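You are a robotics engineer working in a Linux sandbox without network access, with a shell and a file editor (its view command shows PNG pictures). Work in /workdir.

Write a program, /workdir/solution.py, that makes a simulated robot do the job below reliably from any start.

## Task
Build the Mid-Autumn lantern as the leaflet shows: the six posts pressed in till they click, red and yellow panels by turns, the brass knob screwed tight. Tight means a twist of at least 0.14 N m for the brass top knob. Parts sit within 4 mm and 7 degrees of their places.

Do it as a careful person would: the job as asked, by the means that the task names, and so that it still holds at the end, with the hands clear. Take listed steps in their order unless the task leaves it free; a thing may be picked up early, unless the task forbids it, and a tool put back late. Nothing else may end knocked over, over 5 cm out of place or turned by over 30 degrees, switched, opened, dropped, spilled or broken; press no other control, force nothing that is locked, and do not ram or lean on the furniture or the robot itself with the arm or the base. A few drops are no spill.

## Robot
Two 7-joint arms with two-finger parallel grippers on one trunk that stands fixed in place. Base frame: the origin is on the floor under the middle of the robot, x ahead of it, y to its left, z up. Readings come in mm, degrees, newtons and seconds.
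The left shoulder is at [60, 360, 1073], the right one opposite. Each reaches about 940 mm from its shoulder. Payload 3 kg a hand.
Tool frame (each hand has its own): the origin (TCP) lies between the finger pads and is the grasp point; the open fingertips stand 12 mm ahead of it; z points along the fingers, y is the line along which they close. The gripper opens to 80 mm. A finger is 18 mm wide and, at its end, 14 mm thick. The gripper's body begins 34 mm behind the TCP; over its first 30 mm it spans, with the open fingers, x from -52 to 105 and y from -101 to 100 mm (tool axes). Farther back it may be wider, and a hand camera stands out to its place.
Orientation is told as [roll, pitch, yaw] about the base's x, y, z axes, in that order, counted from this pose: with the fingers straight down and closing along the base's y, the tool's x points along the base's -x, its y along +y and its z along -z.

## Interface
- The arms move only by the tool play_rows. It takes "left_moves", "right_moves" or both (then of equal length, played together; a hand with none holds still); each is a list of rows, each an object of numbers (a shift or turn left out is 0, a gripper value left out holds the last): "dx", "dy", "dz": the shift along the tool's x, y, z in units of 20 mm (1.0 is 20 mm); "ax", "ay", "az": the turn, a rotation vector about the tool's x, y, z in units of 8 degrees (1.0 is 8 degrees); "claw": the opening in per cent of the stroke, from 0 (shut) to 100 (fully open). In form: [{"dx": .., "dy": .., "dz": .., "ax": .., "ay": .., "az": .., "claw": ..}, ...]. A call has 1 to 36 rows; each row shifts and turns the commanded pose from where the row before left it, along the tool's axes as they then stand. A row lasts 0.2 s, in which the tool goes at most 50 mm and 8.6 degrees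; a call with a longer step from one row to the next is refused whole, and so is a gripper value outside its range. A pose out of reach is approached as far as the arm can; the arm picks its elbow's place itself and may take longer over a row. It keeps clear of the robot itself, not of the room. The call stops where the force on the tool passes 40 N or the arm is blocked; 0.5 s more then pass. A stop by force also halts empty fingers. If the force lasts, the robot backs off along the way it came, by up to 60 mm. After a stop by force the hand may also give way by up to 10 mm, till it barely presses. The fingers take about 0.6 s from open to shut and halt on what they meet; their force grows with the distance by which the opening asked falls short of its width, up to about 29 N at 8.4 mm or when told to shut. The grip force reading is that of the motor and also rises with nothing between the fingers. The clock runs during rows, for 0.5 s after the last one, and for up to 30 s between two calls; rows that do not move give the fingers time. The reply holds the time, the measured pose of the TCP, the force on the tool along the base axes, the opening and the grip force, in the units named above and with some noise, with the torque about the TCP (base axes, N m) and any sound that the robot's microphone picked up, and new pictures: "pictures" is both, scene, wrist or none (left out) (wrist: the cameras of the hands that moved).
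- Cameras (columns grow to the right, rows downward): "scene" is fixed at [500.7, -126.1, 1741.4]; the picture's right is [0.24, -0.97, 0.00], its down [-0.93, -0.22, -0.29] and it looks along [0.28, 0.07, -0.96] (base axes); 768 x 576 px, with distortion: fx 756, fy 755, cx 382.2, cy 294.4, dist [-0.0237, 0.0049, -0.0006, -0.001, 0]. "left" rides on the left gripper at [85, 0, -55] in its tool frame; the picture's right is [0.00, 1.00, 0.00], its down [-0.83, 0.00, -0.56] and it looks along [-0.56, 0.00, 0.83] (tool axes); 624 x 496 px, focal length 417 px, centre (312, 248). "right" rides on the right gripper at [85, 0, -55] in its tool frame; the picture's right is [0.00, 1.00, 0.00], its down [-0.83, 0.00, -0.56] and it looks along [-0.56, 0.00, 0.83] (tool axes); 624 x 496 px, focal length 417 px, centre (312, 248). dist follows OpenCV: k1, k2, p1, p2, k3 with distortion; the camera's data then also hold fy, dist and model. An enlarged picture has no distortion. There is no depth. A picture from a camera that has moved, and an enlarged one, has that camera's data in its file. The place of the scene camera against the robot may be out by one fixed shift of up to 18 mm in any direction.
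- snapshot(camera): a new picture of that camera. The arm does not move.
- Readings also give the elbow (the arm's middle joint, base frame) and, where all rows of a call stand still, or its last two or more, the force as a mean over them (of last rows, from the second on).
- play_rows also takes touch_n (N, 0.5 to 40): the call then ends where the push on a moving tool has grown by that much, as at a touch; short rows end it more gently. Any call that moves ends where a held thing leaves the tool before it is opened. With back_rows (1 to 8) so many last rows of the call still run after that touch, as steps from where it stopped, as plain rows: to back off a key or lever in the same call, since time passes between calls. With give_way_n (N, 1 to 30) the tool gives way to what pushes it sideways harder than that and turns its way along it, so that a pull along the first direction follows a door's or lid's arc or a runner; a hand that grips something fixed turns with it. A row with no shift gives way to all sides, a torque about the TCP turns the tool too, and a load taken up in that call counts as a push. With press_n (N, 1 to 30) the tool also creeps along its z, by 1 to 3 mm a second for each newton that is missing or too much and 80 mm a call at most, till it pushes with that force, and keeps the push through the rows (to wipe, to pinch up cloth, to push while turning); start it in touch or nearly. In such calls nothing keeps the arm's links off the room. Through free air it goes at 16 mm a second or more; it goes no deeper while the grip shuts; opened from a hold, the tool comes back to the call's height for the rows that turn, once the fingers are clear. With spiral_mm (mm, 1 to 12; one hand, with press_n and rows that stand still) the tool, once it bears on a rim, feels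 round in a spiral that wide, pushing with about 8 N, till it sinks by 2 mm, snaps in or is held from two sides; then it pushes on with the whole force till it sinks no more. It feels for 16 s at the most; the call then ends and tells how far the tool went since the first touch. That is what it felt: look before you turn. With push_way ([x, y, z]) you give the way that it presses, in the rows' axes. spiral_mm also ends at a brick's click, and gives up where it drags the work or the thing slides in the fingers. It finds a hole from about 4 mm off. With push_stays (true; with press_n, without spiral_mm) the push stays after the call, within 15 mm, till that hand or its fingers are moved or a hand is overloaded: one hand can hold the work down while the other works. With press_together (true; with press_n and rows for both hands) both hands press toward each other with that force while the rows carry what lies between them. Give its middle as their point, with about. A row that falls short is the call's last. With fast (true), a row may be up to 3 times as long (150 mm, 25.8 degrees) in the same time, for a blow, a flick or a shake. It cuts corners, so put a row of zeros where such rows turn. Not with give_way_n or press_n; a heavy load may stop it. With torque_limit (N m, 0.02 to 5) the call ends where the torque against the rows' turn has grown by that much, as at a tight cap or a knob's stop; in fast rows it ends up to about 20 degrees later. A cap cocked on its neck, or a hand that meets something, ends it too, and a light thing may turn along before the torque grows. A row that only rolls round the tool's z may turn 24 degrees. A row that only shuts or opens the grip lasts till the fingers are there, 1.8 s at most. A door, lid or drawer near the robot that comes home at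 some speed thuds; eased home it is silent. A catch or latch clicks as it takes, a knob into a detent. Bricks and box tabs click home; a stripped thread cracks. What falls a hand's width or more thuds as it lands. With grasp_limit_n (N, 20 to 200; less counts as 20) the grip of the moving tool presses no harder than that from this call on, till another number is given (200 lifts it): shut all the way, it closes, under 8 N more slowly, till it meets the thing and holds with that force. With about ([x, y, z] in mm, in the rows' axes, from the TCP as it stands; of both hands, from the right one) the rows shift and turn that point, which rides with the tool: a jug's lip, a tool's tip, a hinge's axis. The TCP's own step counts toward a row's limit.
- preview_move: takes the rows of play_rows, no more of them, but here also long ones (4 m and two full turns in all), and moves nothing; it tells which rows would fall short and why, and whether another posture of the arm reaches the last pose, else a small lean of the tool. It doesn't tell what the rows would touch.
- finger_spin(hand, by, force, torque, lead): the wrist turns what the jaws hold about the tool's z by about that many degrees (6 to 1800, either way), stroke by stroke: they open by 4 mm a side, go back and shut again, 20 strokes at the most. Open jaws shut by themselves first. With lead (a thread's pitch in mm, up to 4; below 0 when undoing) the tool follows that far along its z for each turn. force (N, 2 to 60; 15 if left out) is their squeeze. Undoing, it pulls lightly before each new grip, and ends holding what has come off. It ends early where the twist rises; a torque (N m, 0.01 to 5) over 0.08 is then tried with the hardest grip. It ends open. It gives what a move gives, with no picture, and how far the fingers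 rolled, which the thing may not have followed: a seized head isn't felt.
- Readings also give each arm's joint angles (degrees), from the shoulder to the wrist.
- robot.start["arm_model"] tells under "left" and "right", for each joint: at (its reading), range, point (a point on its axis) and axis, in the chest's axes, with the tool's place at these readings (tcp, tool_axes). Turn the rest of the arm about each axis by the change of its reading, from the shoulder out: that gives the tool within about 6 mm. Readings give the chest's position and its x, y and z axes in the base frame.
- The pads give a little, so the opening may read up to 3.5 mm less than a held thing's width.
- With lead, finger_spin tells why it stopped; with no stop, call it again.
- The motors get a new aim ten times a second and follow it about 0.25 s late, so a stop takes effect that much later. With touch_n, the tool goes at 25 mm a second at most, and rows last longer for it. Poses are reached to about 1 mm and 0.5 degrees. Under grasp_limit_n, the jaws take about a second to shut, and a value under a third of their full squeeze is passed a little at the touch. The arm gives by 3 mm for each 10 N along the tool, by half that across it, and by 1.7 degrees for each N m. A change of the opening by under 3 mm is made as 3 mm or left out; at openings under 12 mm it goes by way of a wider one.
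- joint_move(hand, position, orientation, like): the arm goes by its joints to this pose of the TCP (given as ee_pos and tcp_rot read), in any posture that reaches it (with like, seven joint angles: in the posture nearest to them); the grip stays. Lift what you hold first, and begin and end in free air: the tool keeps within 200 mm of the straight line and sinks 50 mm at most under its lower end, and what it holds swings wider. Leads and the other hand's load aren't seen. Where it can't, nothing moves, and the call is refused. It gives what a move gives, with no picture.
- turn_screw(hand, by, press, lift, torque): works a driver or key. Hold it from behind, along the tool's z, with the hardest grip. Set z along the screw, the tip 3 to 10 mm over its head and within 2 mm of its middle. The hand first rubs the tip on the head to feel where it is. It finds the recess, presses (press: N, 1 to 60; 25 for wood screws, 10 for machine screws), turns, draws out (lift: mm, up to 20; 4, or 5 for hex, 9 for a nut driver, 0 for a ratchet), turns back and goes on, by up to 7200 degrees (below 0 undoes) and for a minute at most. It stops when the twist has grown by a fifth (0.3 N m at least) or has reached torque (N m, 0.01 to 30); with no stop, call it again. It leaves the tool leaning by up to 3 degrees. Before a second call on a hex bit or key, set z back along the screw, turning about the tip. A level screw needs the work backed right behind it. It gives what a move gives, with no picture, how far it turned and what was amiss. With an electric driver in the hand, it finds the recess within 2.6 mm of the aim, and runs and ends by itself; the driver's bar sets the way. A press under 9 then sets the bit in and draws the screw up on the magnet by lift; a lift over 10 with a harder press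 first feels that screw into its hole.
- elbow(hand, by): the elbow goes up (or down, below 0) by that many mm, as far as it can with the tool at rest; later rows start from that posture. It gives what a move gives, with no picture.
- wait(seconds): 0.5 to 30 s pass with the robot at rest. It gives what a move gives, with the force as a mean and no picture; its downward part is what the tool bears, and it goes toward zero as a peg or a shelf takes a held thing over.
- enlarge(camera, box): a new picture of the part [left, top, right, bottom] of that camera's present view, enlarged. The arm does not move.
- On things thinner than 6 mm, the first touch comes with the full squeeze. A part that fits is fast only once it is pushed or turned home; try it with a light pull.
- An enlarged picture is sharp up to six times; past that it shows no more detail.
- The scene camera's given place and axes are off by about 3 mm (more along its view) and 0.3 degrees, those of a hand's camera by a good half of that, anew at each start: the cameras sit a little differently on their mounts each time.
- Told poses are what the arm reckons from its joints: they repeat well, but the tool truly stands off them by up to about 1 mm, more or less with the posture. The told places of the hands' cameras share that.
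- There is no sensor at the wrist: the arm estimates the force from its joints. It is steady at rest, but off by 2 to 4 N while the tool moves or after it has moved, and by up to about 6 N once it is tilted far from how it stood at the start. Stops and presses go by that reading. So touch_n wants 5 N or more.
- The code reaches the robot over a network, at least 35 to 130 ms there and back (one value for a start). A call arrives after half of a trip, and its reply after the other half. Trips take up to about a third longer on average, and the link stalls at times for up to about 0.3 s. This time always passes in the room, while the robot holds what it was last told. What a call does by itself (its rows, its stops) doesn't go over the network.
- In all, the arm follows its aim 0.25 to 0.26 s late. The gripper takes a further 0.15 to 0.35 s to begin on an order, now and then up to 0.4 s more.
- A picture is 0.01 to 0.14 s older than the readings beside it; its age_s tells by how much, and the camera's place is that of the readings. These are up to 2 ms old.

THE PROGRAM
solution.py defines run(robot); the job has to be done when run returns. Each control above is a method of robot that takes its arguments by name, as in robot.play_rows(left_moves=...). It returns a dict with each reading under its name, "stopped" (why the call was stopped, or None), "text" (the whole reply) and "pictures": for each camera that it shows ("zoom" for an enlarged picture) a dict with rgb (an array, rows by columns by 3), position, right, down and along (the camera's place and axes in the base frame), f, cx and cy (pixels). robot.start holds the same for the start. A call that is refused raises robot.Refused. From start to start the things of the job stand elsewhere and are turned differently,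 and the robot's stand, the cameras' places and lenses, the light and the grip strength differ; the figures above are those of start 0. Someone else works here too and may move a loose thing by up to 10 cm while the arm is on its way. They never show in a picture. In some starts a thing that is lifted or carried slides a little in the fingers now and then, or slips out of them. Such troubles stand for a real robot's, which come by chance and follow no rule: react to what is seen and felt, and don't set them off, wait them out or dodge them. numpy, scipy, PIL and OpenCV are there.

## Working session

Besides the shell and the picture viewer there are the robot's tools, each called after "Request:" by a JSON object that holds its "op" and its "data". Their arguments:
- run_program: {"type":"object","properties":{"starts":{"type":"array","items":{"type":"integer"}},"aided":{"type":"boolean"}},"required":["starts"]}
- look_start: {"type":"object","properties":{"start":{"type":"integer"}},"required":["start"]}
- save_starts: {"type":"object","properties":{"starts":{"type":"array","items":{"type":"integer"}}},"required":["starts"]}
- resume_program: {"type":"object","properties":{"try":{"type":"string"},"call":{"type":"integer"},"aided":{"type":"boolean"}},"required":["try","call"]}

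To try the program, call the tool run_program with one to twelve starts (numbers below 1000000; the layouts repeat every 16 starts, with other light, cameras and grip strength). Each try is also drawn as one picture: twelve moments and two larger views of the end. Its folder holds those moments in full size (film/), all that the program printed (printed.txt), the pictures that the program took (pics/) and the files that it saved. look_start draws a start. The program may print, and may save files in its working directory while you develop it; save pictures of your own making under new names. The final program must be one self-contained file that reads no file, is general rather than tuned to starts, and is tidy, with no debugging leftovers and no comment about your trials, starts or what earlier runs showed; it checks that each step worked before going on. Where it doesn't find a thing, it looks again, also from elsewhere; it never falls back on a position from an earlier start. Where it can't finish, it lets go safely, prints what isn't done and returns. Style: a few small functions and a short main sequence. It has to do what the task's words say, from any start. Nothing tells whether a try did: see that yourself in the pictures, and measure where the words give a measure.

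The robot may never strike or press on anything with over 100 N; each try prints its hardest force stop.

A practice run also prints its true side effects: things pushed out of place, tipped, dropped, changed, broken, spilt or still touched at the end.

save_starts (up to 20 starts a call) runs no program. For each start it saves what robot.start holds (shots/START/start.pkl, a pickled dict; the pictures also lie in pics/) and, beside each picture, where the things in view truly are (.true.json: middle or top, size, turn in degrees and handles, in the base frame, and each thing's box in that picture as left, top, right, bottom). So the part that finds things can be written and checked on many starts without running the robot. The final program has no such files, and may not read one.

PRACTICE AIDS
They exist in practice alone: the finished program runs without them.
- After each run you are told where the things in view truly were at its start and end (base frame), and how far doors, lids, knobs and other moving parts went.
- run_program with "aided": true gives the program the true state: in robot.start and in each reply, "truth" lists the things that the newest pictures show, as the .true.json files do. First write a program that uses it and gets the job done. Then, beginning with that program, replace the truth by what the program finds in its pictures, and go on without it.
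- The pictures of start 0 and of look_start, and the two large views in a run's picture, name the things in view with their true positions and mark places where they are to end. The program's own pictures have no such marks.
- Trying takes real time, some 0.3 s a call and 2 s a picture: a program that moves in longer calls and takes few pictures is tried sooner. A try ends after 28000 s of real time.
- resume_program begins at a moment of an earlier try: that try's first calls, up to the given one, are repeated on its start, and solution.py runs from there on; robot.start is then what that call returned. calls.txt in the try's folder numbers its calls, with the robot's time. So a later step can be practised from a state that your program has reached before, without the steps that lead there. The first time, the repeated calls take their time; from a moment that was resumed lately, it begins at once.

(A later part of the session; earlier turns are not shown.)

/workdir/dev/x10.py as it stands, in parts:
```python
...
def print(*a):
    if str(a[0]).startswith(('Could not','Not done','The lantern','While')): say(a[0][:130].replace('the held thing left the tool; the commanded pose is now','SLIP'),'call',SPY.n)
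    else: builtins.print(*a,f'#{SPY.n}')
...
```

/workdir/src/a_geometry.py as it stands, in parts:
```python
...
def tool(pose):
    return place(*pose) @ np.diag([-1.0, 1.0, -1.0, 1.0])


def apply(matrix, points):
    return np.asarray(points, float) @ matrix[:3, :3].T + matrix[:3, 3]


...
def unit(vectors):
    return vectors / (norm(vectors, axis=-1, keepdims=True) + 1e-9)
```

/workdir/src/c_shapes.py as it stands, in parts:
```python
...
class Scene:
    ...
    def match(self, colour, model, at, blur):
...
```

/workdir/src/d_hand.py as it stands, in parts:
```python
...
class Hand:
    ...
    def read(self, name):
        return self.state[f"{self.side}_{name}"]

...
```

```bash
cd /workdir && cat src/g_lantern.py src/h_recover.py src/z_main.py dev/hooks.py dev/x10.py dev/x14.py dev/final.py dev/build.py dev/resume.py
```

```text
# ---------------------------------------------------------------- the steps of the leaflet

# name: heights above its seat at which it first meets the lantern and at which it is let go,
# and how far short of that it may stop
ENTRIES = {"candle": (187, 25, 3), "drum": (167, 5, 3), "post": (12, 0, 6), "panel": (12, -0.7, 4),
           "frame": (67, 0, 3), "roof": (54, 0, 4), "knob": (12, 6.4, 8)}
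NUDGES = (0, 0), (0, 0), (0.9, 0), (-0.9, 0), (0, 0.7), (0, -0.7)
TIGHT = 0.15  # N m


def steer(bench, hand, name, goal, entry):
    """Brings the held thing just over its entry, steering by the measured pose. Gives the pose for the goal."""
    grasp = bench.things[name][1]
    pose = hand.pose_of(goal @ inv(grasp))
    pose[:3] += (goal - tool(pose) @ grasp)[:3, 3]
    hand.move(np.r_[pose[:2], hand.pose[2], pose[3:]])
    for height in (18, 12, 7, 2.5):
        if hand.lower(raised(pose, entry + height), 25 if height == 18 else 3) > 3:
            break
        error = (goal - bench.where(name))[:2, 3]
        pose[:2] += error * (1 if height == 18 else 0.7)
    print("   steered", error @ goal[:2, :2])
    return pose


def seat_part(bench, name, route, carrier, seat, finish):
    """Lines the held thing up with its seat by eye and lowers it there by feel."""
    hand, hold, *_, end = route
    entry, release, slack = ENTRIES[kind(name)]
    hand.heard = ""
    for nudge in NUDGES:
        hand.move(at_height(end, max(890, end[2] - hold.z - release + entry + 30) + hold.z))
        check_grip(hand, hold)
        confirm(bench, hand, name, 0.6)
        confirm(bench, hand, carrier)
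        pose = raised(steer(bench, hand, name, bench.where(carrier) @ seat @ place(*nudge), entry), release)
        short = hand.lower(raised(pose, max(entry - 8 - release, 0)), 3)
        if short < 2:
            short = hand.lower(pose, 5 if entry < 100 else 12)
        else:
            short = hand.measured()[2, 3] - pose[2]
        print("   short", short, hand.read("wrist_force"))
        if short < slack and finish(hand, pose):
            return
    raise Trouble("it does not go into its place")


def put_on(bench, name, seat, carrier, finish):
    """Takes a part and sets it at its seat on the carrier. Gives the hand that did it."""
    release = ENTRIES[kind(name)][1]
    hand, hold, hang, _, end = route = route_to(bench, name, bench.where(carrier) @ seat @ place(z=release))
    seat = inv(bench.where(carrier)) @ tool(raised(end, -release)) @ inv(hold.matrix)
    fetch(bench, name, route, at_height(end, CLEAR + hang))
    seat_part(bench, name, route, carrier, seat, finish)
    let_go(bench, name, route, bench.where(carrier) @ seat, carrier)
    return hand


def check_again(bench, name):
    """Looks from elsewhere if a part sits on the lantern."""
    for hand in look_round(bench, bench.where(name)[:3, 3]):
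        if (measure(bench, hand, name) or 0) > SEEN + 0.1:
            return hand
    bench.lose(name)
    raise Trouble("it has not stayed in its place")


def install(bench, name, seat, finish=lambda hand, pose: True):
    """Puts a part on the base, and looks if it has stayed there."""
    if bench.things[name][0] == "base":
        check_again(bench, name)
    else:
        hand = put_on(bench, name, seat, "base", finish)
        measure(bench, hand, "base")
        confirm(bench, hand, name)


def press_home(hand, _):
    """Presses harder and harder till the post clicks."""
    depth = 0
    while "snap" not in hand.heard and depth < 32 and hand.read("wrist_force")[2] < 31:
        step = 4 if depth else 8
        hand.push(step)
        depth += step
    print("   pressed", depth, hand.read("wrist_force"), hand.heard)
    hand.relax()
    if "snap" not in hand.heard:
        raise Trouble("it did not click")
    return True


def start_thread(hand, pose):
    """Pushes the knob over the rod's tip, turns it back, and then forward into the thread."""
    hand.push(4)
    short = hand.measured()[2, 3] - pose[2]
    hand.relax()
    print("   over the tip", short)
    if short < 2.5:
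        hand.spin(hand.pose[3] - hand.mid_yaw(hand.pose[:3]) - 120)
        hand.push(2)
        hand.spin(240)
        hand.relax()
    return short < 2.5


def stroke(hand, start, sweep):
    """Turns the knob, in the end pressing on it so that the lantern stays. Gives the twist (N m) reached."""
    hand.spin(hand.pose[3] - hand.mid_yaw(hand.pose[:3]) - start)
    if hand.grip(0) < 17:
        raise Trouble("the knob is not between the fingers")
    hand.spin(sweep)
    hand.push(5)
    hand.spin(48)
    twist = hand.read("wrist_torque")[2]
    hand.grip(36)
    twist -= hand.read("wrist_torque")[2]
    hand.push(-5)
    print("   stroke", start, sweep, round(twist, 2), hand.read("ee_pos"), hand.heard)
    return twist


def screw_tight(bench, hand):
    """Runs the knob down by long strokes; short ones, gripping it from three sides by turns, make it tight."""
    top = apply(bench.where("rod"), (0, 0, 209))
    pose = np.r_[top, hand.mid_yaw(top) + wrap(hand.pose[3] - hand.mid_yaw(top)), 0, 0]
    hand.travel(at_height(pose, CLEAR + 20))
    hand.grip(36)
    if hand.lower(pose, 25) > 3:
        raise Trouble("the fingers met something on the way down")
    twists = np.zeros(6)  # the last ones; a single reading is too rough to go by
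    for count in range(45):
        loose = twists[-3:].max() < 0.08
        twists = np.r_[twists[1:], stroke(hand, 120, 192) if loose else stroke(hand, 80 * (count % 3) - 60, 0)]
        if (twists >= TIGHT).sum() >= 2 and min(twists[:3].mean(), twists[3:].mean()) > TIGHT / 2:
            return
    raise Trouble("the knob does not get tight")


def fit_knob(bench):
    if bench.things["knob"][0] == "rod":
        hand = check_again(bench, "knob")
    else:
        hand = put_on(bench, "knob", place(z=192), "rod", start_thread)
    screw_tight(bench, hand)


# ---------------------------------------------------------------- when something has gone wrong

def put_back(bench, hand):
    """Puts back what the hand still holds, or notes that it is lost."""
    hand.resync()
    for name in bench.carried_by(hand.side):
        route, carrier = hand.last_pick
        if not bench.other(hand).resting():
            step_back(bench.other(hand))
        if hand.read("gripper_width") < 1.5:
            bench.lose(name)
        elif name == "base":
            set_down(bench, name, route._replace(end=np.r_[hand.pose[:2], route.start[2], hand.pose[3:]]))
        else:
            pose = route.start
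            if carrier == bench.other(hand).side:
                spot = free_spots(bench.obstacles(name), 40, (610, route.end[1] + 200 * hand.sign))[0]
                pose, carrier = hand.pose_of(place(*spot, hand.mid_yaw(spot)) @ route.hold.matrix), None
            hand.travel(raised(pose, 45), route.hang + 20)
            hand.lower(pose)
            let_go(bench, name, route, tool(pose) @ inv(route.hold.matrix), carrier)


def lift_clear(bench, hand):
    if hand.pose[2] < CLEAR + 20:
        hand.grip(min(hand.read("gripper_width") + 4, 80))
        hand.move(at_height(hand.pose, CLEAR + 20))


def note_moves(bench, views):
    """Notes the standing things that are no longer where they were."""
    for name in sorted(MARKS.keys() - bench.lost - {"knob"} & {*bench.carried_by(None)}):
        last = bench.where(name)
        at, score = search(views, name, around(last[:3, 3], 170), heading(last[:, 0]), bench.cloud(name))
        still = likeness(views, MARKS[name][1], grid(*[range(-6, 7, 2)] * 3) + (*last[:2, 3], heading(last[:, 0]))).max()
        print("   again", name, round(still, 2), round(score, 2), at[:2, 3], round(norm((at - last)[:2, 3])))
        if tilt(last) < 5 and score > max(0.8, still + 0.12):
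            bench.note(name, at)


def seek(bench, views, name):
    """Looks for a lost thing, farther and farther from where it was last."""
    last, cloud = np.r_[bulk(name, bench.where(name))[:, :2].mean(0), TABLE], bench.cloud()
    views = views + [hand.snapshot() for hand in look_round(bench, last)]
    for reach in (200, 300, 600):
        guess, score = hunt(views, name, around(last, reach), cloud)
        print("   hunted", name, round(score, 2), bulk(name, guess).mean(0), "tilt", round(tilt(guess)))
        if score > FOUND - 0.15 and locate(bench, name, guess):
            return
        cloud = np.vstack([cloud, bulk(name, guess)])


def recover(bench):
    """Frees the hands, and looks again at the table."""
    for hand in bench.hands:
        put_back(bench, hand)
        lift_clear(bench, hand)
    if bench.things:
        views = bench.survey()
        note_moves(bench, views)
        for name in sorted(bench.lost):
            seek(bench, views, name)
    bench.upset = False


# ---------------------------------------------------------------- the job

def stages(bench):
    """The job in the leaflet's order. Each stage holds steps that may come in any order, with function and arguments."""
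    yield {"find the parts": (find_all,)}
    yield {"check the left camera": (calibrate, bench.left, "frame")}
    yield {"put on the candle": (install, "candle", place(z=17))}
    yield {"put on the drum": (install, "drum", place(z=37))}
    yield {"bring the base within reach": (bring_base_near,)}
    yield {"check the right camera": (calibrate, bench.right, "base")}
    yield {f"press in post {i + 1}": (install, f"post {i}", place(*polar(68, angle, 17)), press_home)
           for i, angle in enumerate(SIXTHS)}
    for first, angles in ((0, (30, 150, 270)), (3, (90, 210, 330))):
        yield {f"slide in panel {i + 1}": (install, f"panel {i}", place(*polar(58.9, angle, 17), angle + 90))
               for i, angle in enumerate(angles, first)}
    yield {"put on the frame": (install, "frame", place(z=137))}
    yield {"put on the roof": (install, "roof", place(z=150))}
    yield {"screw the knob tight": (fit_knob,)}


def persist(bench, title, step, *arguments):
    """Tries a step, and after a trouble puts things right and tries it again. Tells if it worked."""
    bench.holds_tried, patience = [], 8
    while patience > 0:
        try:
            if bench.upset:
                recover(bench)
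            step(bench, *arguments)
            return True
        except (Trouble, bench.left.robot.Refused) as trouble:
            print(f"Could not {title}: {trouble}.")
            bench.upset = True
            patience -= 3 if isinstance(trouble, NoWay) else 1
    return False


def work_through(bench, stage):
    """Does the steps of a stage, striking them off; one that fails is tried again after the next. Tells if all are done."""
    while title := next((title for title in stage if persist(bench, title, *stage[title])), None):
        del stage[title]
    return not stage


def withdraw(bench):
    """Lets go, and takes both hands out of the way."""
    for action, hand in itertools.product((put_back, lift_clear, lambda _, hand: hand.rest()), bench.hands):
        try:
            action(bench, hand)
        except (Trouble, hand.robot.Refused) as trouble:
            print(f"While withdrawing: {trouble}.")


def run(robot):
    bench = Bench(robot)
    job = list(stages(bench))
    built = all(work_through(bench, stage) for stage in job)
    withdraw(bench)
    print("The lantern is built." if built else f"Not done: {', '.join(itertools.chain(*job))}.")
import pickle, time
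from PIL import Image
np.set_printoptions(precision=2, suppress=True, linewidth=200, legacy='1.25')
class Spy:
    """dev only: numbers the calls, logs them, keeps the pictures"""
    def __init__(s, robot, first=0): s.r, s.start, s.Refused, s.n = robot, robot.start, robot.Refused, first; s.drop=None; s.log=open('log.txt','w'); globals()['SPY']=s
    def __getattr__(s, name):
        def call(**k):
            t=time.time(); cut=False
            if s.drop is not None and name=='play_rows':   # practice only: let the part fall at a chosen row
                key=next(a for a in k if 'moves' in a); rows=k[key]
                if len(rows)>8 and s.armed():
                    w=s.last[key[:-6]+'_gripper_width']; i=min(s.drop,len(rows)-1)
                    k[key]=[dict(x) for x in rows[:i+3]]+[{'claw':0},{},{}]; k[key][i]['claw']=(w+4)/.8; cut=True; s.drop=None
            r = getattr(s.r, name)(**k); s.n += 1
            if cut: r['stopped']='the held thing left the tool (practice drop)'
            h = 'left' if 'left_moves' in k or 'left' in (k.get('hand'), k.get('camera')) else 'right'
            opts = {a: b for a, b in k.items() if 'moves' not in a}
            if name in ('snapshot','enlarge'):
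                for p in r['pictures'].values(): p['n']=s.n
                line=str([a for a in r if a not in('pictures','text')])+str(r.get(h+'_ee_pos',''))
            elif name=='preview_move': line=r['text'][:150].replace('\n',' ')
            else: line = f"t{r['time']} {r[h+'_ee_pos']} {r[h+'_tcp_rot']} F{r[h+'_wrist_force']} w{r[h+'_gripper_width']} g{r[h+'_gripper_force']} q{r[h+'_joint angles']} {(r['stopped'] or '')[:110]} {r.get('heard','')}"
            if r.get('truth') and name in ('snapshot','enlarge'):
                with open('truth.txt','a') as f: f.write(f"{s.n} {r['truth']}\n")
            s.log.write(f"{s.n} {h[0]} {name} {len(k.get(h+'_moves',[]))} {opts} {line} [{time.time()-t:.1f}s]\n"); s.log.flush(); s.last=r if 'time' in r else s.__dict__.get('last')
            return r
        return call
_View = View
class View(_View):
    def __init__(s, picture, white, mount):
        super().__init__(picture, white, mount); s.raw = picture['rgb']; s.n = picture.get('n',0)
        pickle.dump((dict(picture, rgb=cv2.imencode('.png',picture['rgb'])[1]), white, mount.copy()), open(f'v{s.n:04d}.pkl', 'wb'))
_fit = fit
def fit(views, model, at, *a, **k):
    out, agree = _fit(views, model, at, *a, **k)
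    for v in views:
        im = v.raw.copy(); px, _, sc = outline(v, model, out)
        for u in px[sc > 0]: cv2.circle(im, tuple(int(c) for c in np.clip(u,-99,9999) * 16), 20, (0, 255, 255), -1, cv2.LINE_AA, 4)
        cv2.putText(im, f'{v.n} {agree:.2f}', (5, 490), 0, 0.8, (255, 255, 255), 2)
        Image.fromarray(im).save(f'f{v.n:04d}.jpg', quality=88)
    SPY.log.write(f'   fit {[v.n for v in views]} {out[:3,3]} rpy{Rotation.from_matrix(out[:3,:3]).as_euler("xyz",degrees=True)} moved{out[:3,3]-at[:3,3]} agree {agree:.2f}\n')
    return out, agree
def dump(bench, name='bench'):
    d={k:v for k,v in bench.__dict__.items() if k not in('left','right','hands')}
    d['holds_tried']=[tuple(h) for h in d['holds_tried']]
    hands=[{k:v for k,v in h.__dict__.items() if k not in('robot','state')} for h in bench.hands]
    for h in hands:
        if h['last_pick']: r,c=h['last_pick']; h['last_pick']=(tuple(r.hold),*r[2:]),c
    pickle.dump(dict(n=SPY.n, bench=d, hands=hands), open(name+'.pkl','wb'))
def restore(robot, d):
    bench = Bench(Spy(robot, d['n'])); bench.__dict__.update(d['bench'])
    for h, s in zip(bench.hands, d['hands']): h.__dict__.update(s)
    bench.holds_tried=[Hold(*h) for h in bench.holds_tried]
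    for h in bench.hands:
        if h.last_pick: (hold,*r),c=h.last_pick; h.last_pick=Plan(h,Hold(*hold),*r),c
    return bench

def save(bench,i):
    try: dump(bench,f's{i}')
    except Exception as e: print('save failed',repr(e))
import contextlib,sys,traceback,builtins
OUT=sys.stdout; FIRST=0; LAST=99; START=None; ONLY=None
def say(*a): builtins.print(*a); builtins.print(*a,file=OUT)
def print(*a):
    if str(a[0]).startswith(('Could not','Not done','The lantern','While')): say(a[0][:130].replace('the held thing left the tool; the commanded pose is now','SLIP'),'call',SPY.n)
    else: builtins.print(*a,f'#{SPY.n}')
_persist,_recover,_run,_Bench=persist,recover,run,Bench
def recover(bench): save(bench,f't{SPY.n}'); _recover(bench); save(bench,f'r{SPY.n}')
def before(bench,i): pass
def persist(bench,title,*a):
    i=list(itertools.chain(*stages(bench))).index(title)
    if not FIRST<=i<=LAST or ONLY and i not in ONLY: return True
    print('==',i,title,'call',SPY.n,'t',max(h.state['time'] for h in bench.hands)); save(bench,i); before(bench,i)
    return _persist(bench,title,*a)
def job(bench):
    globals()['Bench']=lambda robot: bench
    with open('full.txt','w',buffering=1) as f, contextlib.redirect_stdout(f):
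        try: _run(SPY)
        except Exception: say(traceback.format_exc()[-600:])
def run(robot): job(restore(robot,pickle.loads(START)) if START else Bench(Spy(robot)))
import random
def before(bench,i):
    """practice drops: one in each of some steps"""
    global DROPS
    if 'DROPS' not in globals():
        random.seed(int(SPY.start['left_ee_pos'][0]*10)+SEED)
        DROPS={random.choice((2,3)),random.randrange(6,9),random.randrange(9,12),random.randrange(12,15),random.randrange(15,18)}
    SPY.armed=lambda: bench.carried_by('left') or bench.carried_by('right')
    if i in DROPS: DROPS.remove(i); SPY.drop=random.choice((2,3,3,4,5,7,10))
def work_through(bench,stage):
    while title := next((title for title in stage if persist(bench, title, *stage[title])), None): del stage[title]
    for title,step in stage.items():
        say('GIVEN UP',title)
        if step[0] is not install: return False
        if step[1] in bench.lost: bench.lost.remove(step[1]); del bench.things[step[1]]
    return True
_persist2=persist; TRIED={}
def persist(bench,title,*a):
    TRIED[title]=TRIED.get(title,0)+1
    return _persist2(bench,title,*a)
_say=say; SAID=set()
def say(*a):
    if a[0] in SAID and 'GIVEN' not in a[0]: builtins.print(*a)
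    else: SAID.add(a[0]); _say(*a)
SEED=0
# final.py : builds the clean solution.py (no development prints)
import glob,re
parts=[open(f).read() for f in sorted(glob.glob('/workdir/src/[a-y]_*.py'))]
text=re.sub(r'(?m)^ *print\(.*\n','',''.join(parts))+open('/workdir/src/z_main.py').read()
open('/workdir/solution.py','w').write(text); compile(text,'solution.py','exec'); print(text.count('\n'),'lines; longest',max(map(len,text.splitlines())))
# build.py [main file] : concatenates src/[a-y]_*.py (+ dev hooks and an experiment's main) into solution.py
import sys,glob
text=''.join(open(f).read() for f in sorted(glob.glob('/workdir/src/[a-y]_*.py')))
for f in sys.argv[1:]: text+='\n'+open(f).read()
open('/workdir/solution.py','w').write(text); compile(text,'solution.py','exec'); print(text.count('\n'),'lines')
# resume.py run_start:dump:FIRST:LAST ... [extra .py files] : builds a dev solution that goes on from the matching dump; prints the call numbers
import sys,pickle,glob,subprocess
import numpy as np
exec(open('/workdir/src/a_geometry.py').read()); states=[]
for arg in [a for a in sys.argv[1:] if ':' in a]:
    key,name,first,last=arg.split(':'); run,start=key.split('_'); path=glob.glob(f'/workdir/runs/{run}_*{start}*/{name}.pkl')[0]; d=pickle.load(open(path,'rb')); b=d['bench']
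    if 'unsure' not in b:
        b['unsure']={'knob'}
        for k,v in b['lost'].items(): b['things'][k]=None,v
        b['lost']={k.replace('lying ','') for k in b['lost']}; b['holds_tried']=[]; b['upset']=name[1] in 'tl'
        if 'lying knob' in b['things']: c,at=b['things'].pop('lying knob'); b['things']['knob']=c,at@place(-9.5,0,11,pitch=90)
        lp=b.pop('last_pick')
        for h in d['hands']:
            h['pose']=np.r_[h['pose'],0]; h['last_pick']=None
            if lp and lp[0][0]==h['side']: (s,hold,p,q),c=lp; h['last_pick']=(hold[:6],111,np.r_[p,0],np.r_[q,0]),c
    states.append((np.r_[d['hands'][0]['pose'][:3],d['hands'][1]['pose'][:3]].tolist(),pickle.dumps(d),int(first),int(last))); print('resume',path.split('/')[3],'call',d['n'])
open('/workdir/tmp/state.py','w').write(f'''STATES={states!r}
def run(robot):
    global FIRST,LAST
    _,d,FIRST,LAST=min(STATES,key=lambda s:norm(np.r_[robot.start['left_ee_pos'],robot.start['right_ee_pos']]-s[0])); job(restore(robot,pickle.loads(d)))
''')
subprocess.run(['python','dev/build.py','dev/hooks.py','src/z_main.py','dev/x10.py','tmp/state.py',*[a for a in sys.argv[1:] if ':' not in a]])
```

```bash
cd /workdir && cat dev/lg.sh; for k in "042_1 690 712" "042_2 530 548" "042_5 385 400"; do echo "--- $k"; bash dev/lg.sh $k | cut -c1-230; done
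```

```text
# lg.sh run_start from to
awk -v a=$2 -v b=$3 '$1+0>=a && $1+0<=b' /workdir/runs/${1/_/_start}/log.txt | sed -E 's/play_rows //; s/preview_move/pv/; s/\{\} //; s/([0-9]{2})\.[0-9]/\1/g; s/, / /g; s/ \[[0-9.]+s\]//' | cut -c1-${4:-190}
--- 042_1 690 712
690 r enlarge 0 {'camera': 'right' 'box': [286 62 523 251]} ['stopped' '2.62 times; it has an f cx and cy of its own' 'truth']
691 r pv 12 every row is in reach
692 r pv 10 every row is in reach
693 r 28 t1533 [778 -70 955] [0.2 0.4 69] F[1.4 0.2 0.7] w80 g0.0 q[32 52 -19 57 15 72 -53]  
694 r 3 t1535 [778 -70 955] [0.2 0.4 69] F[1.7 0.2 0.7] w25 g0.0 q[32 52 -19 57 15 72 -53]  
695 r 7 t1537 [777 -72 764] [0.2 0.4 69] F[0.7 1.4 1.0] w25 g0.0 q[31 68 -16 57 18 57 -54]  
696 r 4 {'touch_n': 6} t1539 [776 -72 732] [0.2 0.4 69] F[1.2 0.7 1.9] w25 g0.0 q[30 72 -16 54 18 55 -54]  
697 r 3 t1541 [776 -71 732] [0.2 0.4 69] F[1.0 0.7 2.0] w10 g31 q[30 72 -16 54 18 55 -54]  
698 r 4 t1542 [776 -71 757] [0.2 0.4 69] F[0.5 -1.1 0.9] w10 g31 q[31 69 -16 56 17 56 -54]  
699 r 17 t1546 [681 82 1057] [0.6 -47 89] F[2.9 -2.5 1.5] w10 g31 q[26 30 3.2 87 54 50 -93]  
700 l pv 6 every row is in reach
701 l pv 10 left hand would fall short: row 5 6 7 8 9 10 (row 5: the arm would meet the other arm; short by 26 mm and 9.0 degrees; another posture of the a
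702 l pv 10 left hand would fall short: row 5 6 7 8 9 10 (row 5: the arm would meet the other arm; short by 32 mm and 11 degrees; another posture of the 
703 l pv 9 left hand would fall short: row 4 5 6 7 8 9 (row 4: the arm would meet the other arm; short by 10 mm and 3.0 degrees; another posture of the ar
704 l pv 7 left hand would fall short: row 3 4 5 6 7 (row 3: the arm would meet the other arm; short by 66 mm and 13 degrees; another posture of the arm 
705 l pv 6 every row is in reach
706 l pv 7 left hand would fall short: row 3 4 5 6 7 (row 3: the arm would meet the other arm; short by 39 mm and 1.0 degrees; another posture of the arm r
707 l pv 7 left hand would fall short: row 3 4 5 6 7 (row 3: the arm would meet the other arm; short by 39 mm and 0.0 degrees; another posture of the arm r
708 l pv 7 left hand would fall short: row 3 4 5 6 7 (row 3: the arm would meet the other arm; short by 39 mm and 1.0 degrees; another posture of the arm r
709 l pv 7 left hand would fall short: row 3 4 5 6 7 (row 3: the arm would meet the other arm; short by 39 mm and 2.0 degrees; another posture of the arm r
710 l pv 6 every row is in reach
711 l pv 7 left hand would fall short: row 3 4 5 6 7 (row 3: the arm would meet the other arm; short by 16 mm and 1.0 degrees; another posture of the arm r
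712 l pv 7 left hand would fall short: row 3 4 5 6 7 (row 3: the arm would meet the other arm; short by 20 mm and 0.0 degrees; another posture of the arm r
--- 042_2 530 548
530 r pv 12 every row is in reach
531 r pv 10 every row is in reach
532 r 33 t1182 [811 -334 956] [-15 -14 31] F[-0.2 2.0 -0.7] w79 g0.0 q[24 36 -25 93 12 33 -32]  
533 r 3 t1184 [811 -335 954] [-15 -14 31] F[0.6 2.5 -0.3] w79 g0.0 q[24 36 -25 93 12 33 -32]  
534 r 3 t1185 [811 -335 954] [-15 -14 31] F[0.5 2.6 -0.6] w26 g0.0 q[24 36 -25 93 12 33 -32]  
535 r 7 t1187 [811 -334 775] [-15 -14 31] F[1.6 0.3 -2.2] w26 g0.0 q[18 55 -17 89 16 18 -33]  
536 r 4 {'touch_n': 6} t1189 [814 -342 743] [-15 -14 31] F[1.7 -0.9 -1.6] w26 g0.2 q[17 59 -17 86 18 16 -35]  
537 r 3 t1191 [814 -342 744] [-15 -14 31] F[1.9 -1.6 -1.5] w10 g26 q[17 59 -17 86 18 16 -35]  
538 r 4 t1192 [812 -336 768] [-15 -14 31] F[-1.2 1.9 -2.4] w10 g25 q[18 56 -17 88 17 17 -34]  
539 r 19 t1197 [679 44 1012] [0.4 -63 89] F[-0.1 1.0 -1.0] w11 g25 q[-2.3 34 32 96 63 44 -113]  
540 l pv 5 every row is in reach
541 l pv 11 left hand would fall short: row 7 8 9 10 11 (row 7: the arm would meet the other arm; short by 48 mm and 19 degrees; no clear posture reaches 
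542 l pv 9 left hand would fall short: row 5 6 7 8 9 (row 5: the arm would meet the other arm; short by 12 mm and 3.0 degrees; no clear posture reaches the
543 l pv 9 left hand would fall short: row 5 6 7 8 9 (row 5: the arm would meet the other arm; short by 5.0 mm and 1.0 degrees; no clear posture reaches the 
544 l pv 12 left hand would fall short: row 8 9 10 11 12 (row 8: the arm would meet the other arm; short by 55 mm and 24 degrees; no clear posture reaches
545 l pv 6 every row is in reach
546 l pv 7 left hand would fall short: row 4 5 6 7 (row 4: the arm would meet the other arm; short by 78 mm and 7.0 degrees; no clear posture reaches the la
547 l pv 7 left hand would fall short: row 4 5 6 7 (row 4: the arm would meet the other arm; short by 123 mm and 4.0 degrees; no clear posture reaches the l
548 l pv 7 left hand would fall short: row 4 5 6 7 (row 4: the arm would meet the other arm; short by 61 mm and 7.0 degrees; no clear posture reaches the la
--- 042_5 385 400
385 r pv 8 every row is in reach
386 r 11 t955 [771 -286 955] [0.3 -15 22] F[-2.3 -1.3 0.5] w79 g0.2 q[37 36 -38 97 38 44 -40]  
387 r 3 t957 [771 -286 955] [0.3 -15 22] F[-2.3 -1.4 0.4] w26 g0.0 q[37 36 -38 97 38 44 -40]  
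388 r 7 t959 [771 -286 776] [-0.1 -15 22] F[-1.6 0.4 1.1] w26 g0.1 q[29 53 -26 93 49 29 -48]  
389 r 4 {'touch_n': 6} t961 [771 -286 744] [-0.1 -15 22] F[-0.9 0.7 1.8] w26 g0.1 q[27 56 -23 91 50 27 -49]  
390 r 3 t962 [771 -286 744] [-0.1 -15 22] F[-0.5 0.7 1.7] w10 g28 q[27 56 -23 91 50 27 -49]  
391 r 4 t964 [771 -286 769] [-0.1 -15 22] F[-2.4 1.1 -0.2] w10 g27 q[28 53 -25 92 49 29 -48]  
392 r 19 t968 [680 44 1011] [-0.3 -63 90] F[-3.3 -1.5 1.1] w10 g28 q[26 31 -3.0 95 80 57 -117]  
393 l pv 5 every row is in reach
394 l pv 11 left hand would fall short: row 7 8 9 10 11 (row 7: the arm would meet the other arm; short by 17 mm and 7.0 degrees; no clear posture reaches t
395 l pv 9 left hand would fall short: row 6 7 8 9 (row 6: the arm would meet the other arm; short by 77 mm and 24 degrees; no clear posture reaches the l
396 l pv 8 left hand would fall short: row 5 6 7 8 (row 5: the arm would meet the other arm; short by 68 mm and 19 degrees; no clear posture reaches the l
397 l pv 11 left hand would fall short: row 7 8 9 10 11 (row 7: the arm would meet the other arm; short by 11 mm and 5.0 degrees; no clear posture reaches t
398 l pv 6 every row is in reach
399 l pv 7 left hand would fall short: row 4 5 6 7 (row 4: the arm would meet the other arm; short by 44 mm and 4.0 degrees; no clear posture reaches the la
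400 l pv 7 left hand would fall short: row 4 5 6 7 (row 4: the arm would meet the other arm; short by 80 mm and 3.0 degrees; no clear posture reaches the la
```

```bash
cd /workdir && for k in "042_2 120 160"; do echo "--- $k"; bash dev/lg.sh $k | grep -v "preview\|enlarge\|snapshot\|fit" | cut -c1-210; done
```

```text
--- 042_2 120 160
120 l 7 t250 [619 228 993] [0.4 -55 74] F[0.1 0.2 -0.1] w28 g0.0 q[94 55 -78 116 -1.1 55 96]  
121 l 21 t255 [478 449 1081] [0.3 0.1 0.0] F[1.9 -1.3 0.3] w28 g0.1 q[58 -46 -59 136 -39 75 20]  
122 l 3 t256 [480 449 1080] [-0.4 -0.1 0.0] F[0.6 -0.9 0.7] w28 g0.0 q[58 -46 -59 136 -39 75 20]  
123 l pv 10 every row is in reach
124 l 35 t264 [493 182 1005] [0.2 34 167] F[1.8 -1.4 -0.6] w28 g0.0 q[98 -69 -74 152 -99 62 -110]  
125 l 3 t265 [493 182 1005] [0.2 34 167] F[1.7 -1.6 -0.6] w79 g0.0 q[98 -69 -74 152 -99 62 -110]  
127 l 35 t273 [480 449 1080] [-0.3 -0.1 0.1] F[0.6 -1.1 -1.8] w79 g0.1 q[57 -44 -58 136 -38 74 19]  
128 l pv 10 every row is in reach
129 l 35 t281 [638 148 1005] [0.2 34 167] F[0.7 0.5 -1.6] w79 g0.1 q[119 -61 -89 125 -97 55 -116]  
130 l 3 t282 [638 148 1005] [0.2 34 167] F[0.7 0.5 -1.7] w79 g0.0 q[119 -61 -89 125 -97 55 -116]  
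132 l 35 t290 [480 449 1080] [-0.2 -0.3 0.2] F[0.4 -1.0 -0.6] w79 g0.0 q[56 -44 -58 136 -38 73 19]  
133 l pv 10 every row is in reach
134 l 34 t297 [672 294 1005] [0.3 34 167] F[-1.3 -0.9 0.0] w79 g0.1 q[103 -69 -88 125 -96 53 -134]  
135 l 3 t298 [672 294 1005] [0.3 34 167] F[-1.3 -0.9 0.0] w79 g0.1 q[103 -69 -88 125 -96 53 -134]  
137 l 34 t305 [480 449 1080] [-0.3 -0.2 0.2] F[0.3 -1.3 0.3] w79 g0.1 q[55 -43 -58 136 -37 73 18]  
138 l pv 10 every row is in reach
139 l 35 t313 [527 327 1005] [0.3 33 167] F[1.5 -1.5 -1.8] w79 g0.1 q[78 -78 -78 152 -97 59 -134]  
140 l 3 t314 [527 327 1005] [0.3 33 167] F[1.6 -1.5 -1.8] w79 g0.1 q[78 -78 -78 152 -97 59 -134]  
142 l pv 11 every row is in reach
143 l pv 8 left hand would fall short: row 5 6 7 8 (row 5: joint 1 at its end (1 is at the shoulder); short by 9.0 mm and 1.0 degrees; another posture of the 
144 l pv 8 every row is in reach
145 l 27 t337 [619 229 956] [0.6 54 -109] F[1.8 -0.7 0.4] w79 g0.1 q[151 -39 -114 114 -83 96 -39]  
147 l 3 t339 [619 229 956] [0.6 54 -109] F[1.8 -0.8 0.4] w34 g0.1 q[151 -39 -114 114 -83 96 -39]  
148 l 5 t341 [619 230 836] [0.3 54 -109] F[1.7 0.2 -0.6] w34 g0.0 q[156 -55 -120 112 -95 98 -31]  
149 l 4 {'touch_n': 6} t343 [619 230 804] [0.3 54 -109] F[0.3 2.3 1.6] w34 g0.0 q[156 -61 -120 110 -99 100 -30]  
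150 l 3 t344 [619 230 804] [0.3 54 -109] F[0.3 2.3 1.6] w13 g25 q[156 -61 -120 110 -99 100 -30]  
151 l 4 t346 [619 229 829] [0.3 54 -109] F[-0.6 -0.3 0.6] w13 g26 q[154 -58 -118 111 -97 101 -31]  
152 l 36 t353 [768 -52 1031] [0.2 38 165] F[0.6 -0.9 1.2] w13 g25 q[163 -78 -90 79 -109 67 -124]  
153 l 1 t354 [768 -51 1031] [0.3 38 165] F[-0.1 0.1 -1.0] w13 g26 q[163 -78 -90 79 -109 67 -124]  
154 l 35 t354 [769 -50 1041] [0.3 38 165] F[2.0 -1.6 -1.1] w13 g26 q[163 -77 -90 79 -108 67 -125]  
155 l 35 t362 [618 230 849] [-0.3 55 -110] F[2.2 0.4 0.5] w13 g25 q[150 -62 -112 113 -101 107 -33]  
156 l 11 {'touch_n': 6} t365 [618 231 805] [-0.3 55 -110] F[0.8 0.5 0.2] w13 g25 q[152 -66 -116 111 -104 105 -31] stopped in row 11 (left hand): the force on the tool changed by as much as w
157 l 3 {'touch_n': 6} t366 [618 231 805] [-0.4 55 -110] F[0.5 1.1 3.2] w13 g26 q[152 -66 -116 111 -104 105 -31]  
158 l 6 t368 [618 231 804] [-0.4 55 -110] F[1.2 -0.1 2.0] w33 g0.0 q[153 -66 -116 111 -104 105 -31]  
159 l 6 t370 [618 231 955] [-0.4 55 -110] F[1.4 0.5 -1.3] w33 g0.0 q[144 -54 -102 114 -94 110 -39]  
160 l 3 t371 [618 231 954] [-0.4 55 -110] F[1.5 0.5 -1.4] w37 g0.0 q[144 -54 -102 114 -94 110 -39]  
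```

```bash
cd /workdir && cat dev/dry.py dev/dryall.sh dev/dryfall.py dev/sub.py; bash dev/lg.sh 042_5 322 329 | cut -c1-250;  bash dev/lg.sh 042_1 582 585 250; bash dev/lg.sh 042_5 524 536
```

```text
# dry.py [layouts] : runs the whole job without a simulator: planning, reach and clearance along every row
exec(open('/workdir/dev/load.py').read()); exec(open('/workdir/src/z_main.py').read())
import time,io,contextlib,traceback,copy
LAY=pickle.load(open('/workdir/tmp/layouts.pkl','rb'))
class Dry:
    class Refused(Exception): pass
    def __init__(s):
        s.start=dict(FakeRobot.start); s.st=dict(s.start,stopped=None,heard='snap',text='',left_wrist_force=[0,0,0],right_wrist_force=[0,0,0])
        s.M={h:tool([480,y,1080,0,0]) for h,y in(('left',450),('right',-450))}; s.rows=0; s.calls=0; s.worst=(99,); s.ease=(999,); s.target=()
    def preview_move(s,**k): return dict(text='')
    def play_rows(s,**k):
        h='left' if 'left_moves' in k else 'right'; hand=getattr(s.bench,h); s.calls+=1
        held=[n for n,(c,_) in s.bench.things.items() if c==h]
        cloud=np.vstack([s.bench.cloud(*held,*s.target),apply(s.M[s.bench.other(hand).side],np.vstack([box(a,b,12) for a,b in hand_boxes(20)]))])
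        for r in k[h+'_moves']:
            s.rows+=1; g=lambda *n:np.array([r.get(a,0) for a in n]); D=np.eye(4); D[:3,3]=g('dx','dy','dz')*20; D[:3,:3]=Rotation.from_rotvec(g('ax','ay','az')*8,degrees=True).as_matrix()
            assert norm(g('ax','ay','az'))*8<8.6 or len(r)==1 and 'az' in r,r
            s.M[h]=s.M[h]@D
            if 'claw' in r: s.st[h+'_gripper_width']=r['claw']*.8 or s.width
            if 'dx' in r:
                p=hand.pose_of(s.M[h],hand.mid_yaw(s.M[h][:3,3])); s.ease=min(s.ease,(round(hand.ease(p)),tuple(p.round())))
                s.worst=min(s.worst,(round(clearance(p,s.st[h+'_gripper_width'],cloud),1),tuple(p.round())))
        M=s.M[h]@np.diag([-1,1,-1,1]); s.st[h+'_ee_pos']=M[:3,3].copy(); s.st[h+'_tcp_rot']=rpy(M)
        hand.heard='snap'; return dict(s.st)
_plan=plan
def plan(bench,name,*a,**k):
    r=_plan(bench,name,*a,**k); R=r.hand.robot; R.width=r.hold.width; R.target=(name,); return r
def measure(bench,hand,name): return 1.0
def screw_tight(bench,hand): pass
def locate(bench,name,guess):
    if tilt(guess)<20: guess=place(*guess[:2,3],720)
    bench.note(name,guess); bench.unsure.discard(name); return True
def find_all(bench):
    bench.things,bench.fence=dict(LAY[S][0],rod=('base',place())),LAY[S][1]
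    bench.things['knob']=None,bench.things.pop('lying knob')[1]@place(-9.5,0,11,pitch=90)
    cloud=bench.cloud(); middle=bench.where('base')[1,3]
    back, right, left = cloud[:, 0].max() + 12, min(cloud[:, 1].min() - 30, middle - 430), max(cloud[:, 1].max() + 30, middle + 450)
    bench.fence = np.vstack([grid(back, np.arange(right, left, 12), np.arange(TABLE, 1000, 12)),
                             grid(np.arange(TABLE_EDGE, back, 12), (right, left), TABLE - 10),
                             grid(np.arange(TABLE_EDGE + 190, back, 12), (right, left), np.arange(TABLE, TABLE + 90, 12))])
Hand.close_up=lambda *a,**k:None
def fit_mount(views,name,at,mount): mount[:]=.01; return at,1.0
def do(bench,label,step,*args):
    R=bench.left.robot; buf=io.StringIO(); R.worst=(99,); R.ease=(999,); t=time.time(); err=''
    try:
        with contextlib.redirect_stdout(buf): step(bench,*args)
    except Trouble as e: err=f'TROUBLE {e}'
    plans=[l for l in buf.getvalue().splitlines() if l.startswith('plan')]
    short=' '.join(re.match(r'plan (\w+)',l)[1][:2]+re.search('left|right',l)[0][0].upper()+l.split('[')[1].split()[3].rstrip('.') for l in plans)
    if verbose: print(label,*plans,sep='\n    ')
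    warn=(f' clear {R.worst[0]} {np.array(R.worst[1])}' if R.worst[0]<2 else '')+(f' ease {R.ease[0]} {np.array(R.ease[1])}' if R.ease[0]<0 else '')
    return err,short,warn,round(time.time()-t)
verbose='-v' in sys.argv
if __name__=='__main__':
  for S in [int(a) for a in sys.argv[1:] if a!='-v'] or range(16):
    R=Dry(); bench=R.bench=Bench(R); t=time.time(); out=[]; snaps={}
    for i,(label,step) in enumerate(itertools.chain(*(s.items() for s in stages(bench)))):
        snaps[i]=copy.deepcopy((bench.things,bench.fence))
        err,short,warn,_=do(bench,label,*step)
        if err or warn: print('  ',S,label,err,warn)
        if i in(2,3,4,20): out.append(short)
        if err: break
    pickle.dump(snaps,open(f'/workdir/tmp/dry{S}.pkl','wb'))
    print(S,'base',bench.where('base')[:2,3],'|'.join(out),'calls',R.calls,round(time.time()-t),'s',flush=True)
cd /workdir; export OMP_NUM_THREADS=1 OPENBLAS_NUM_THREADS=1
timeout 550 python dev/dry.py 0 1 2 3 4 5 6 7 > tmp/dry_a.txt 2>&1 &
timeout 550 python dev/dry.py 8 9 10 11 12 13 14 15 > tmp/dry_b.txt 2>&1; wait; cat tmp/dry_a.txt tmp/dry_b.txt | cut -c1-220
# dryfall.py kind count [layouts] : parts lying flat at random near their way
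import sys; ARGS=sys.argv[1:]; __name__='x'; exec(open('/workdir/dev/dry.py').read())
def setup(S_,i):
    global S; S=S_
    R=Dry(); bench=R.bench=Bench(R); bench.things,bench.fence=pickle.load(open(f'/workdir/tmp/dry{S}.pkl','rb'))[i]
    bench.left.mount[:]=.01; bench.right.mount[:]=.01*(i>5); bench.unsure=set()
    return bench,list(itertools.chain(*(s.items() for s in stages(bench))))[i]
if ARGS:
  K,N=ARGS[0],int(ARGS[1]); ok=tot=0
  for S_ in [int(a) for a in ARGS[2:] if a!='-v']:
    rng=np.random.default_rng(S_)
    for n in range(N):
        i=dict(candle=2,drum=3,post=rng.integers(6,12),panel=rng.integers(12,18),knob=20)[K]
        bench,(label,step)=setup(S_,i); name=step[1] if K!='knob' else 'knob'; tree=KDTree(bench.obstacles(name)[:,:2])
        a,b=bench.where(name)[:2,3],bench.where('base')[:2,3]
        while True:
            p=a+(b-a)*rng.random()**2+rng.normal(size=2)*70; yaw=rng.random()*360; at=place(*p,720,yaw)@LYING[K]; P=bulk(name,at)
            if tree.query(P[:,:2])[0].min()>5 and p[0]>550 and p[1]>bench.fence[:,1].min()-30 and p[1]<bench.fence[:,1].max()+30 and p[0]<bench.fence[:,0].max() and min(norm(p-bench.where(k)[:2,3]) for k in('base','frame'))>70: break
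        bench.note(name,at); err,short,warn,t=do(bench,label,*step); ok+=not err; tot+=1
        if err or warn or verbose: print(S_,name,p.round(),round(yaw),'base',b[1].round(),short,err[:12],warn,t,'s',flush=True)
        else: print(f'[{short} {t}s]',end=' ')
  print('\n',K,ok,'of',tot)
def sub(p,*pairs):
    p=p if '/' in p else __import__('glob').glob(f'/workdir/src/{p}*.py')[0]
    s=open(p).read()
    for a,b in pairs:
        assert s.count(a)==1,(p,s.count(a),a)
        s=s.replace(a,b)
    open(p,'w').write(s)
322 r 34 t743 [480 -448 1080] [0.1 0.4 -0.1] F[-0.4 0.0 0.7] w79 g0.1 q[38 -30 -45 138 -22 66 6.8]  
323 r pv 6 every row is in reach
324 r pv 8 every row is in reach
325 r 11 t746 [771 -285 955] [0.3 -14 22] F[-0.8 0.0 1.2] w79 g0.0 q[37 36 -38 96 37 44 -39]  
326 r 3 t748 [770 -285 955] [0.3 -14 22] F[-1.4 -0.4 0.3] w26 g0.0 q[37 36 -38 97 37 44 -39]  
327 r 7 t749 [770 -284 808] [0.2 -14 22] F[-2.6 1.3 -0.5] w26 g0.1 q[31 49 -28 94 47 33 -46] stopped in row 6 (right hand): the force on the tool passed its limit at 72 N (the readings are f
328 r 3 t751 [771 -284 808] [0.2 -14 22] F[-2.5 0.7 -0.6] w30 g0.0 q[31 49 -28 94 47 33 -46]  
329 r 6 t753 [771 -285 966] [0.2 -14 22] F[-0.7 0.2 0.3] w30 g0.1 q[37 35 -38 96 35 45 -38]  
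582 r 3 t1285 [756 -126 956] [0.0 0.2 69] F[0.7 0.4 3.7] w25 g0.0 q[23 40 -6.5 76 4.5 63 -53]  
583 r 7 t1287 [757 -127 766] [0.0 0.2 69] F[1.0 -0.9 2.1] w25 g0.1 q[21 57 -4.3 75 4.7 47 -53]  
584 r 4 {'touch_n': 6} t1289 [764 -128 760] [-0.9 -0.7 69] F[-0.9 -0.7 2.0] w25 g0.1 q[21 58 -4.1 74 4.7 45 -53] stopped in row 2 (right hand): the arm was blocked (forearm on something outside); the commanded pose is now t 
585 r 4 {'touch_n': 6} t1291 [768 -128 758] [-1.4 -1.2 68] F[1.3 -0.6 1.8] w25 g0.1 q[21 59 -3.9 73 4.8 45 -53] stopped in row 2 (right hand): the arm was blocked (forearm on something outside); the commanded pose is now t 
524 r 3 t1156 [834 -285 842] [0.0 -12 -15] F[-0.6 -0.2 1.6] w11 g28 q[153 -66 -129 72 -61 56 48]  
525 r 4 t1158 [835 -284 867] [0.0 -12 -15] F[-0.9 0.5 -1.6] w11 g27 q[153 -64 -128 72 -60 57 48]  
526 r 16 t1161 [686 30 1055] [0.0 -11 15] F[-1.3 0.3 0.4] w11 g27 q[163 -69 -89 78 -78 86 47]  
527 r 3 t1163 [681 37 1055] [0.1 -12 16] F[-0.8 0.1 0.2] w11 g27 q[163 -66 -91 79 -75 84 47]  
528 r 4 t1163 [681 37 1055] [0.1 -12 16] F[-1.0 0.0 0.3] w11 g28 q[163 -66 -91 79 -75 84 47]  
529 r 17 t1164 [681 36 1061] [0.1 -12 16] F[0.1 0.9 -0.7] w11 g27 q[164 -66 -91 78 -75 84 47]  
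530 r 17 t1165 [683 33 1068] [0.3 -12 15] F[-0.9 -0.7 1.2] w11 g27 q[163 -64 -92 78 -73 83 46]  
531 r 17 t1169 [832 -285 887] [0.0 -12 -15] F[-2.1 -0.7 1.3] w11 g27 q[145 -75 -107 73 -80 70 52]  
532 r 11 {'touch_n': 6} t1172 [832 -285 842] [0.0 -12 -15] F[-0.2 -0.4 1.6] w11 g28 q[146 -78 -109 72 -82 67 52]  
533 r 6 t1174 [832 -285 842] [0.0 -12 -15] F[-0.5 -0.2 1.7] w25 g0.2 q[146 -78 -109 72 -82 67 52]  
534 r 6 t1175 [832 -285 955] [0.0 -12 -15] F[-0.4 1.0 -0.5] w25 g0.1 q[144 -71 -102 72 -77 76 50]  
535 r 3 t1177 [832 -285 955] [0.0 -12 -15] F[-0.4 0.9 -0.4] w29 g0.1 q[144 -71 -102 72 -77 76 50]  
536 r 3 t1178 [832 -285 965] [0.0 -12 -15] F[-1.5 -0.3 -0.9] w29 g0.0 q[144 -71 -102 71 -77 77 50]  
```

```bash
cd /workdir && python - <<'E'
import pickle,glob,json
d=pickle.load(open(sorted(glob.glob('shots/*/start.pkl'))[0],'rb'))
print(d['arm_model']['right'])
print(d['arm_model']['left'])
E
```

```text
{'at': [1.15, -15.98, 4.84, 138.12, 1.57, 57.8, 4.96], 'range': [[-164.0, 164.0], [-99.0, 99.0], [-164.0, 164.0], [6.0, 174.0], [-164.0, 164.0], [-33.0, 179.0], [-209.0, 119.0]], 'point': [[60.0, -360.0, 0.0], [60.0, -360.0, 0.0], [-27.0, -361.7, 303.8], [51.9, -353.2, 326.4], [419.2, -319.0, 191.7], [419.2, -319.0, 191.7], [506.9, -311.4, 84.7]], 'axis': [[0.0, 0.0, 1.0], [-0.0201, 0.9998, 0.0], [-0.2753, -0.0055, 0.9614], [-0.1012, 0.9946, -0.0232], [0.8432, 0.0733, -0.5326], [-0.0866, 0.9962, 0.0], [0.0003, 0.0, -1.0]], 'slides': [False, False, False, False, False, False, False], 'tcp': [507.0, -311.4, -15.3], 'tool_axes': [[-1.0, -0.0002, -0.0003], [-0.0002, 1.0, 0.0], [0.0003, 0.0, -1.0]]}
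{'at': [11.92, 6.64, 6.86, 123.16, -1.04, 50.26, 19.4], 'range': [[-164.0, 164.0], [-99.0, 99.0], [-164.0, 164.0], [6.0, 174.0], [-164.0, 164.0], [-33.0, 179.0], [-209.0, 119.0]], 'point': [[60.0, 360.0, 0.0], [60.0, 360.0, 0.0], [95.8, 352.5, 313.9], [173.3, 326.0, 304.4], [502.1, 211.9, 122.3], [502.1, 211.9, 122.3], [585.1, 182.6, 15.3]], 'axis': [[0.0, 0.0, -1.0], [0.2065, 0.9784, 0.0], [-0.1132, 0.0239, -0.9933], [0.3212, 0.9469, -0.0138], [-0.7253, 0.2553, 0.6394], [0.3321, 0.9432, 0.0001], [0.0, -0.0001, 1.0]], 'slides': [False, False, False, False, False, False, False], 'tcp': [585.1, 182.7, -84.7], 'tool_axes': [[-1.0, 0.0, 0.0], [0.0, 1.0, 0.0001], [0.0, 0.0001, -1.0]]}
```

```bash
cd /workdir && cat > tmp/q1.py <<'E'
import re,glob,numpy as np,pickle,sys
from scipy.spatial.transform import Rotation
exec(open('src/a_geometry.py').read())
AM=pickle.load(open(sorted(glob.glob('shots/*/start.pkl'))[0],'rb'))['arm_model']
def fk(side,q):
    m=AM[side]; P=np.array(m['point']+[m['tcp']],float); A=np.array(m['axis'],float)
    for i in range(7):
        R=Rotation.from_rotvec(A[i]*(q[i]-m['at'][i]),degrees=True)
        P[i+1:]=P[i]+R.apply(P[i+1:]-P[i]); A[i+1:]=R.apply(A[i+1:]) if i<6 else A[i+1:]
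    return P+(0,0,1073),A
out=[]
for f in sorted(glob.glob('runs/036_*/log.txt')+glob.glob('runs/042_*/log.txt')):
    row=[]
    for l in open(f):
        m=re.match(r'(\d+) (.) (\w+) .*? t[\d.]+ (\[.*?\]) (\[.*?\]) F.*? q(\[.*?\])',l)
        if not m: continue
        side='left' if m[2]=='l' else 'right'; p,r,q=map(eval,m.groups()[3:])
        if p[2]<900:
            P,A=fk(side,q); T=tool([*p,*r[::-1]]); ax=T[:3,2]; sh=np.array([60,360 if side=='left' else -360,1073.])
            u=unit(P[5]-(np.array(p)-207*ax))
            res=[]
            for z in (1073,800,500):
                d=np.r_[sh[:2],z]-p; u0=unit(d-ax*(d@ax)); res.append(np.degrees(np.arccos(np.clip(u@u0,-1,1))))
            out.append([abs(q[2]),abs(q[0]),abs(r[1]),*res]); row.append(abs(q[2]))
    print(f.split('/')[1],np.percentile(row,[25,50,75,90,100]).round())
out=np.array(out)
for lo,hi in ((0,20),(20,40),(40,60),(60,200)):
  for a,b in ((0,25),(25,40),(40,90)):
    s=out[(out[:,0]>=lo)&(out[:,0]<hi)&(out[:,2]>=a)&(out[:,2]<b)]
    if len(s): print(lo,hi,a,b,len(s),np.percentile(s[:,3:],[50,95],axis=0).round().T.tolist())
E
python tmp/q1.py
```

```text
036_start68 [ 5. 13. 20. 26. 54.]
036_start69 [ 5.  7. 17. 31. 60.]
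036_start70 [ 13.  20.  27.  40. 140.]
036_start71 [12. 12. 12. 12. 12.]
036_start72 [18. 23. 39. 44. 54.]
036_start73 [ 5.  7. 16. 22. 34.]
036_start74 [ 18.  29.  42.  53. 134.]
036_start75 [12. 12. 12. 12. 12.]
036_start76 [14. 19. 24. 30. 42.]
036_start77 [ 6. 19. 21. 27. 29.]
036_start78 [ 10.  27.  47.  54. 135.]
036_start79 [ 17.  29.  42.  54. 133.]
042_start1 [ 15.  20. 100. 112. 126.]
042_start11 [ 10.  20.  27.  37. 138.]
042_start2 [ 10.  31.  44. 114. 122.]
042_start4 [ 6. 12. 22. 40. 57.]
042_start5 [ 17.  29. 104. 121. 132.]
042_start8 [ 8. 17. 28. 33. 57.]
0 20 0 25 1141 [[7.0, 21.0], [7.0, 28.0], [8.0, 37.0]]
0 20 25 40 472 [[19.0, 51.0], [30.0, 62.0], [40.0, 69.0]]
0 20 40 90 226 [[31.0, 53.0], [47.0, 66.0], [64.0, 83.0]]
20 40 0 25 697 [[15.0, 36.0], [15.0, 39.0], [15.0, 43.0]]
20 40 25 40 393 [[23.0, 62.0], [27.0, 67.0], [38.0, 71.0]]
20 40 40 90 17 [[33.0, 54.0], [50.0, 77.0], [71.0, 97.0]]
40 60 0 25 99 [[26.0, 51.0], [27.0, 50.0], [27.0, 52.0]]
40 60 25 40 186 [[45.0, 58.0], [46.0, 64.0], [46.0, 70.0]]
40 60 40 90 25 [[6.0, 51.0], [22.0, 73.0], [41.0, 94.0]]
60 200 0 25 144 [[30.0, 44.0], [31.0, 46.0], [32.0, 48.0]]
60 200 25 40 105 [[46.0, 57.0], [52.0, 62.0], [54.0, 69.0]]
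60 200 40 90 36 [[41.0, 44.0], [63.0, 67.0], [84.0, 88.0]]
```

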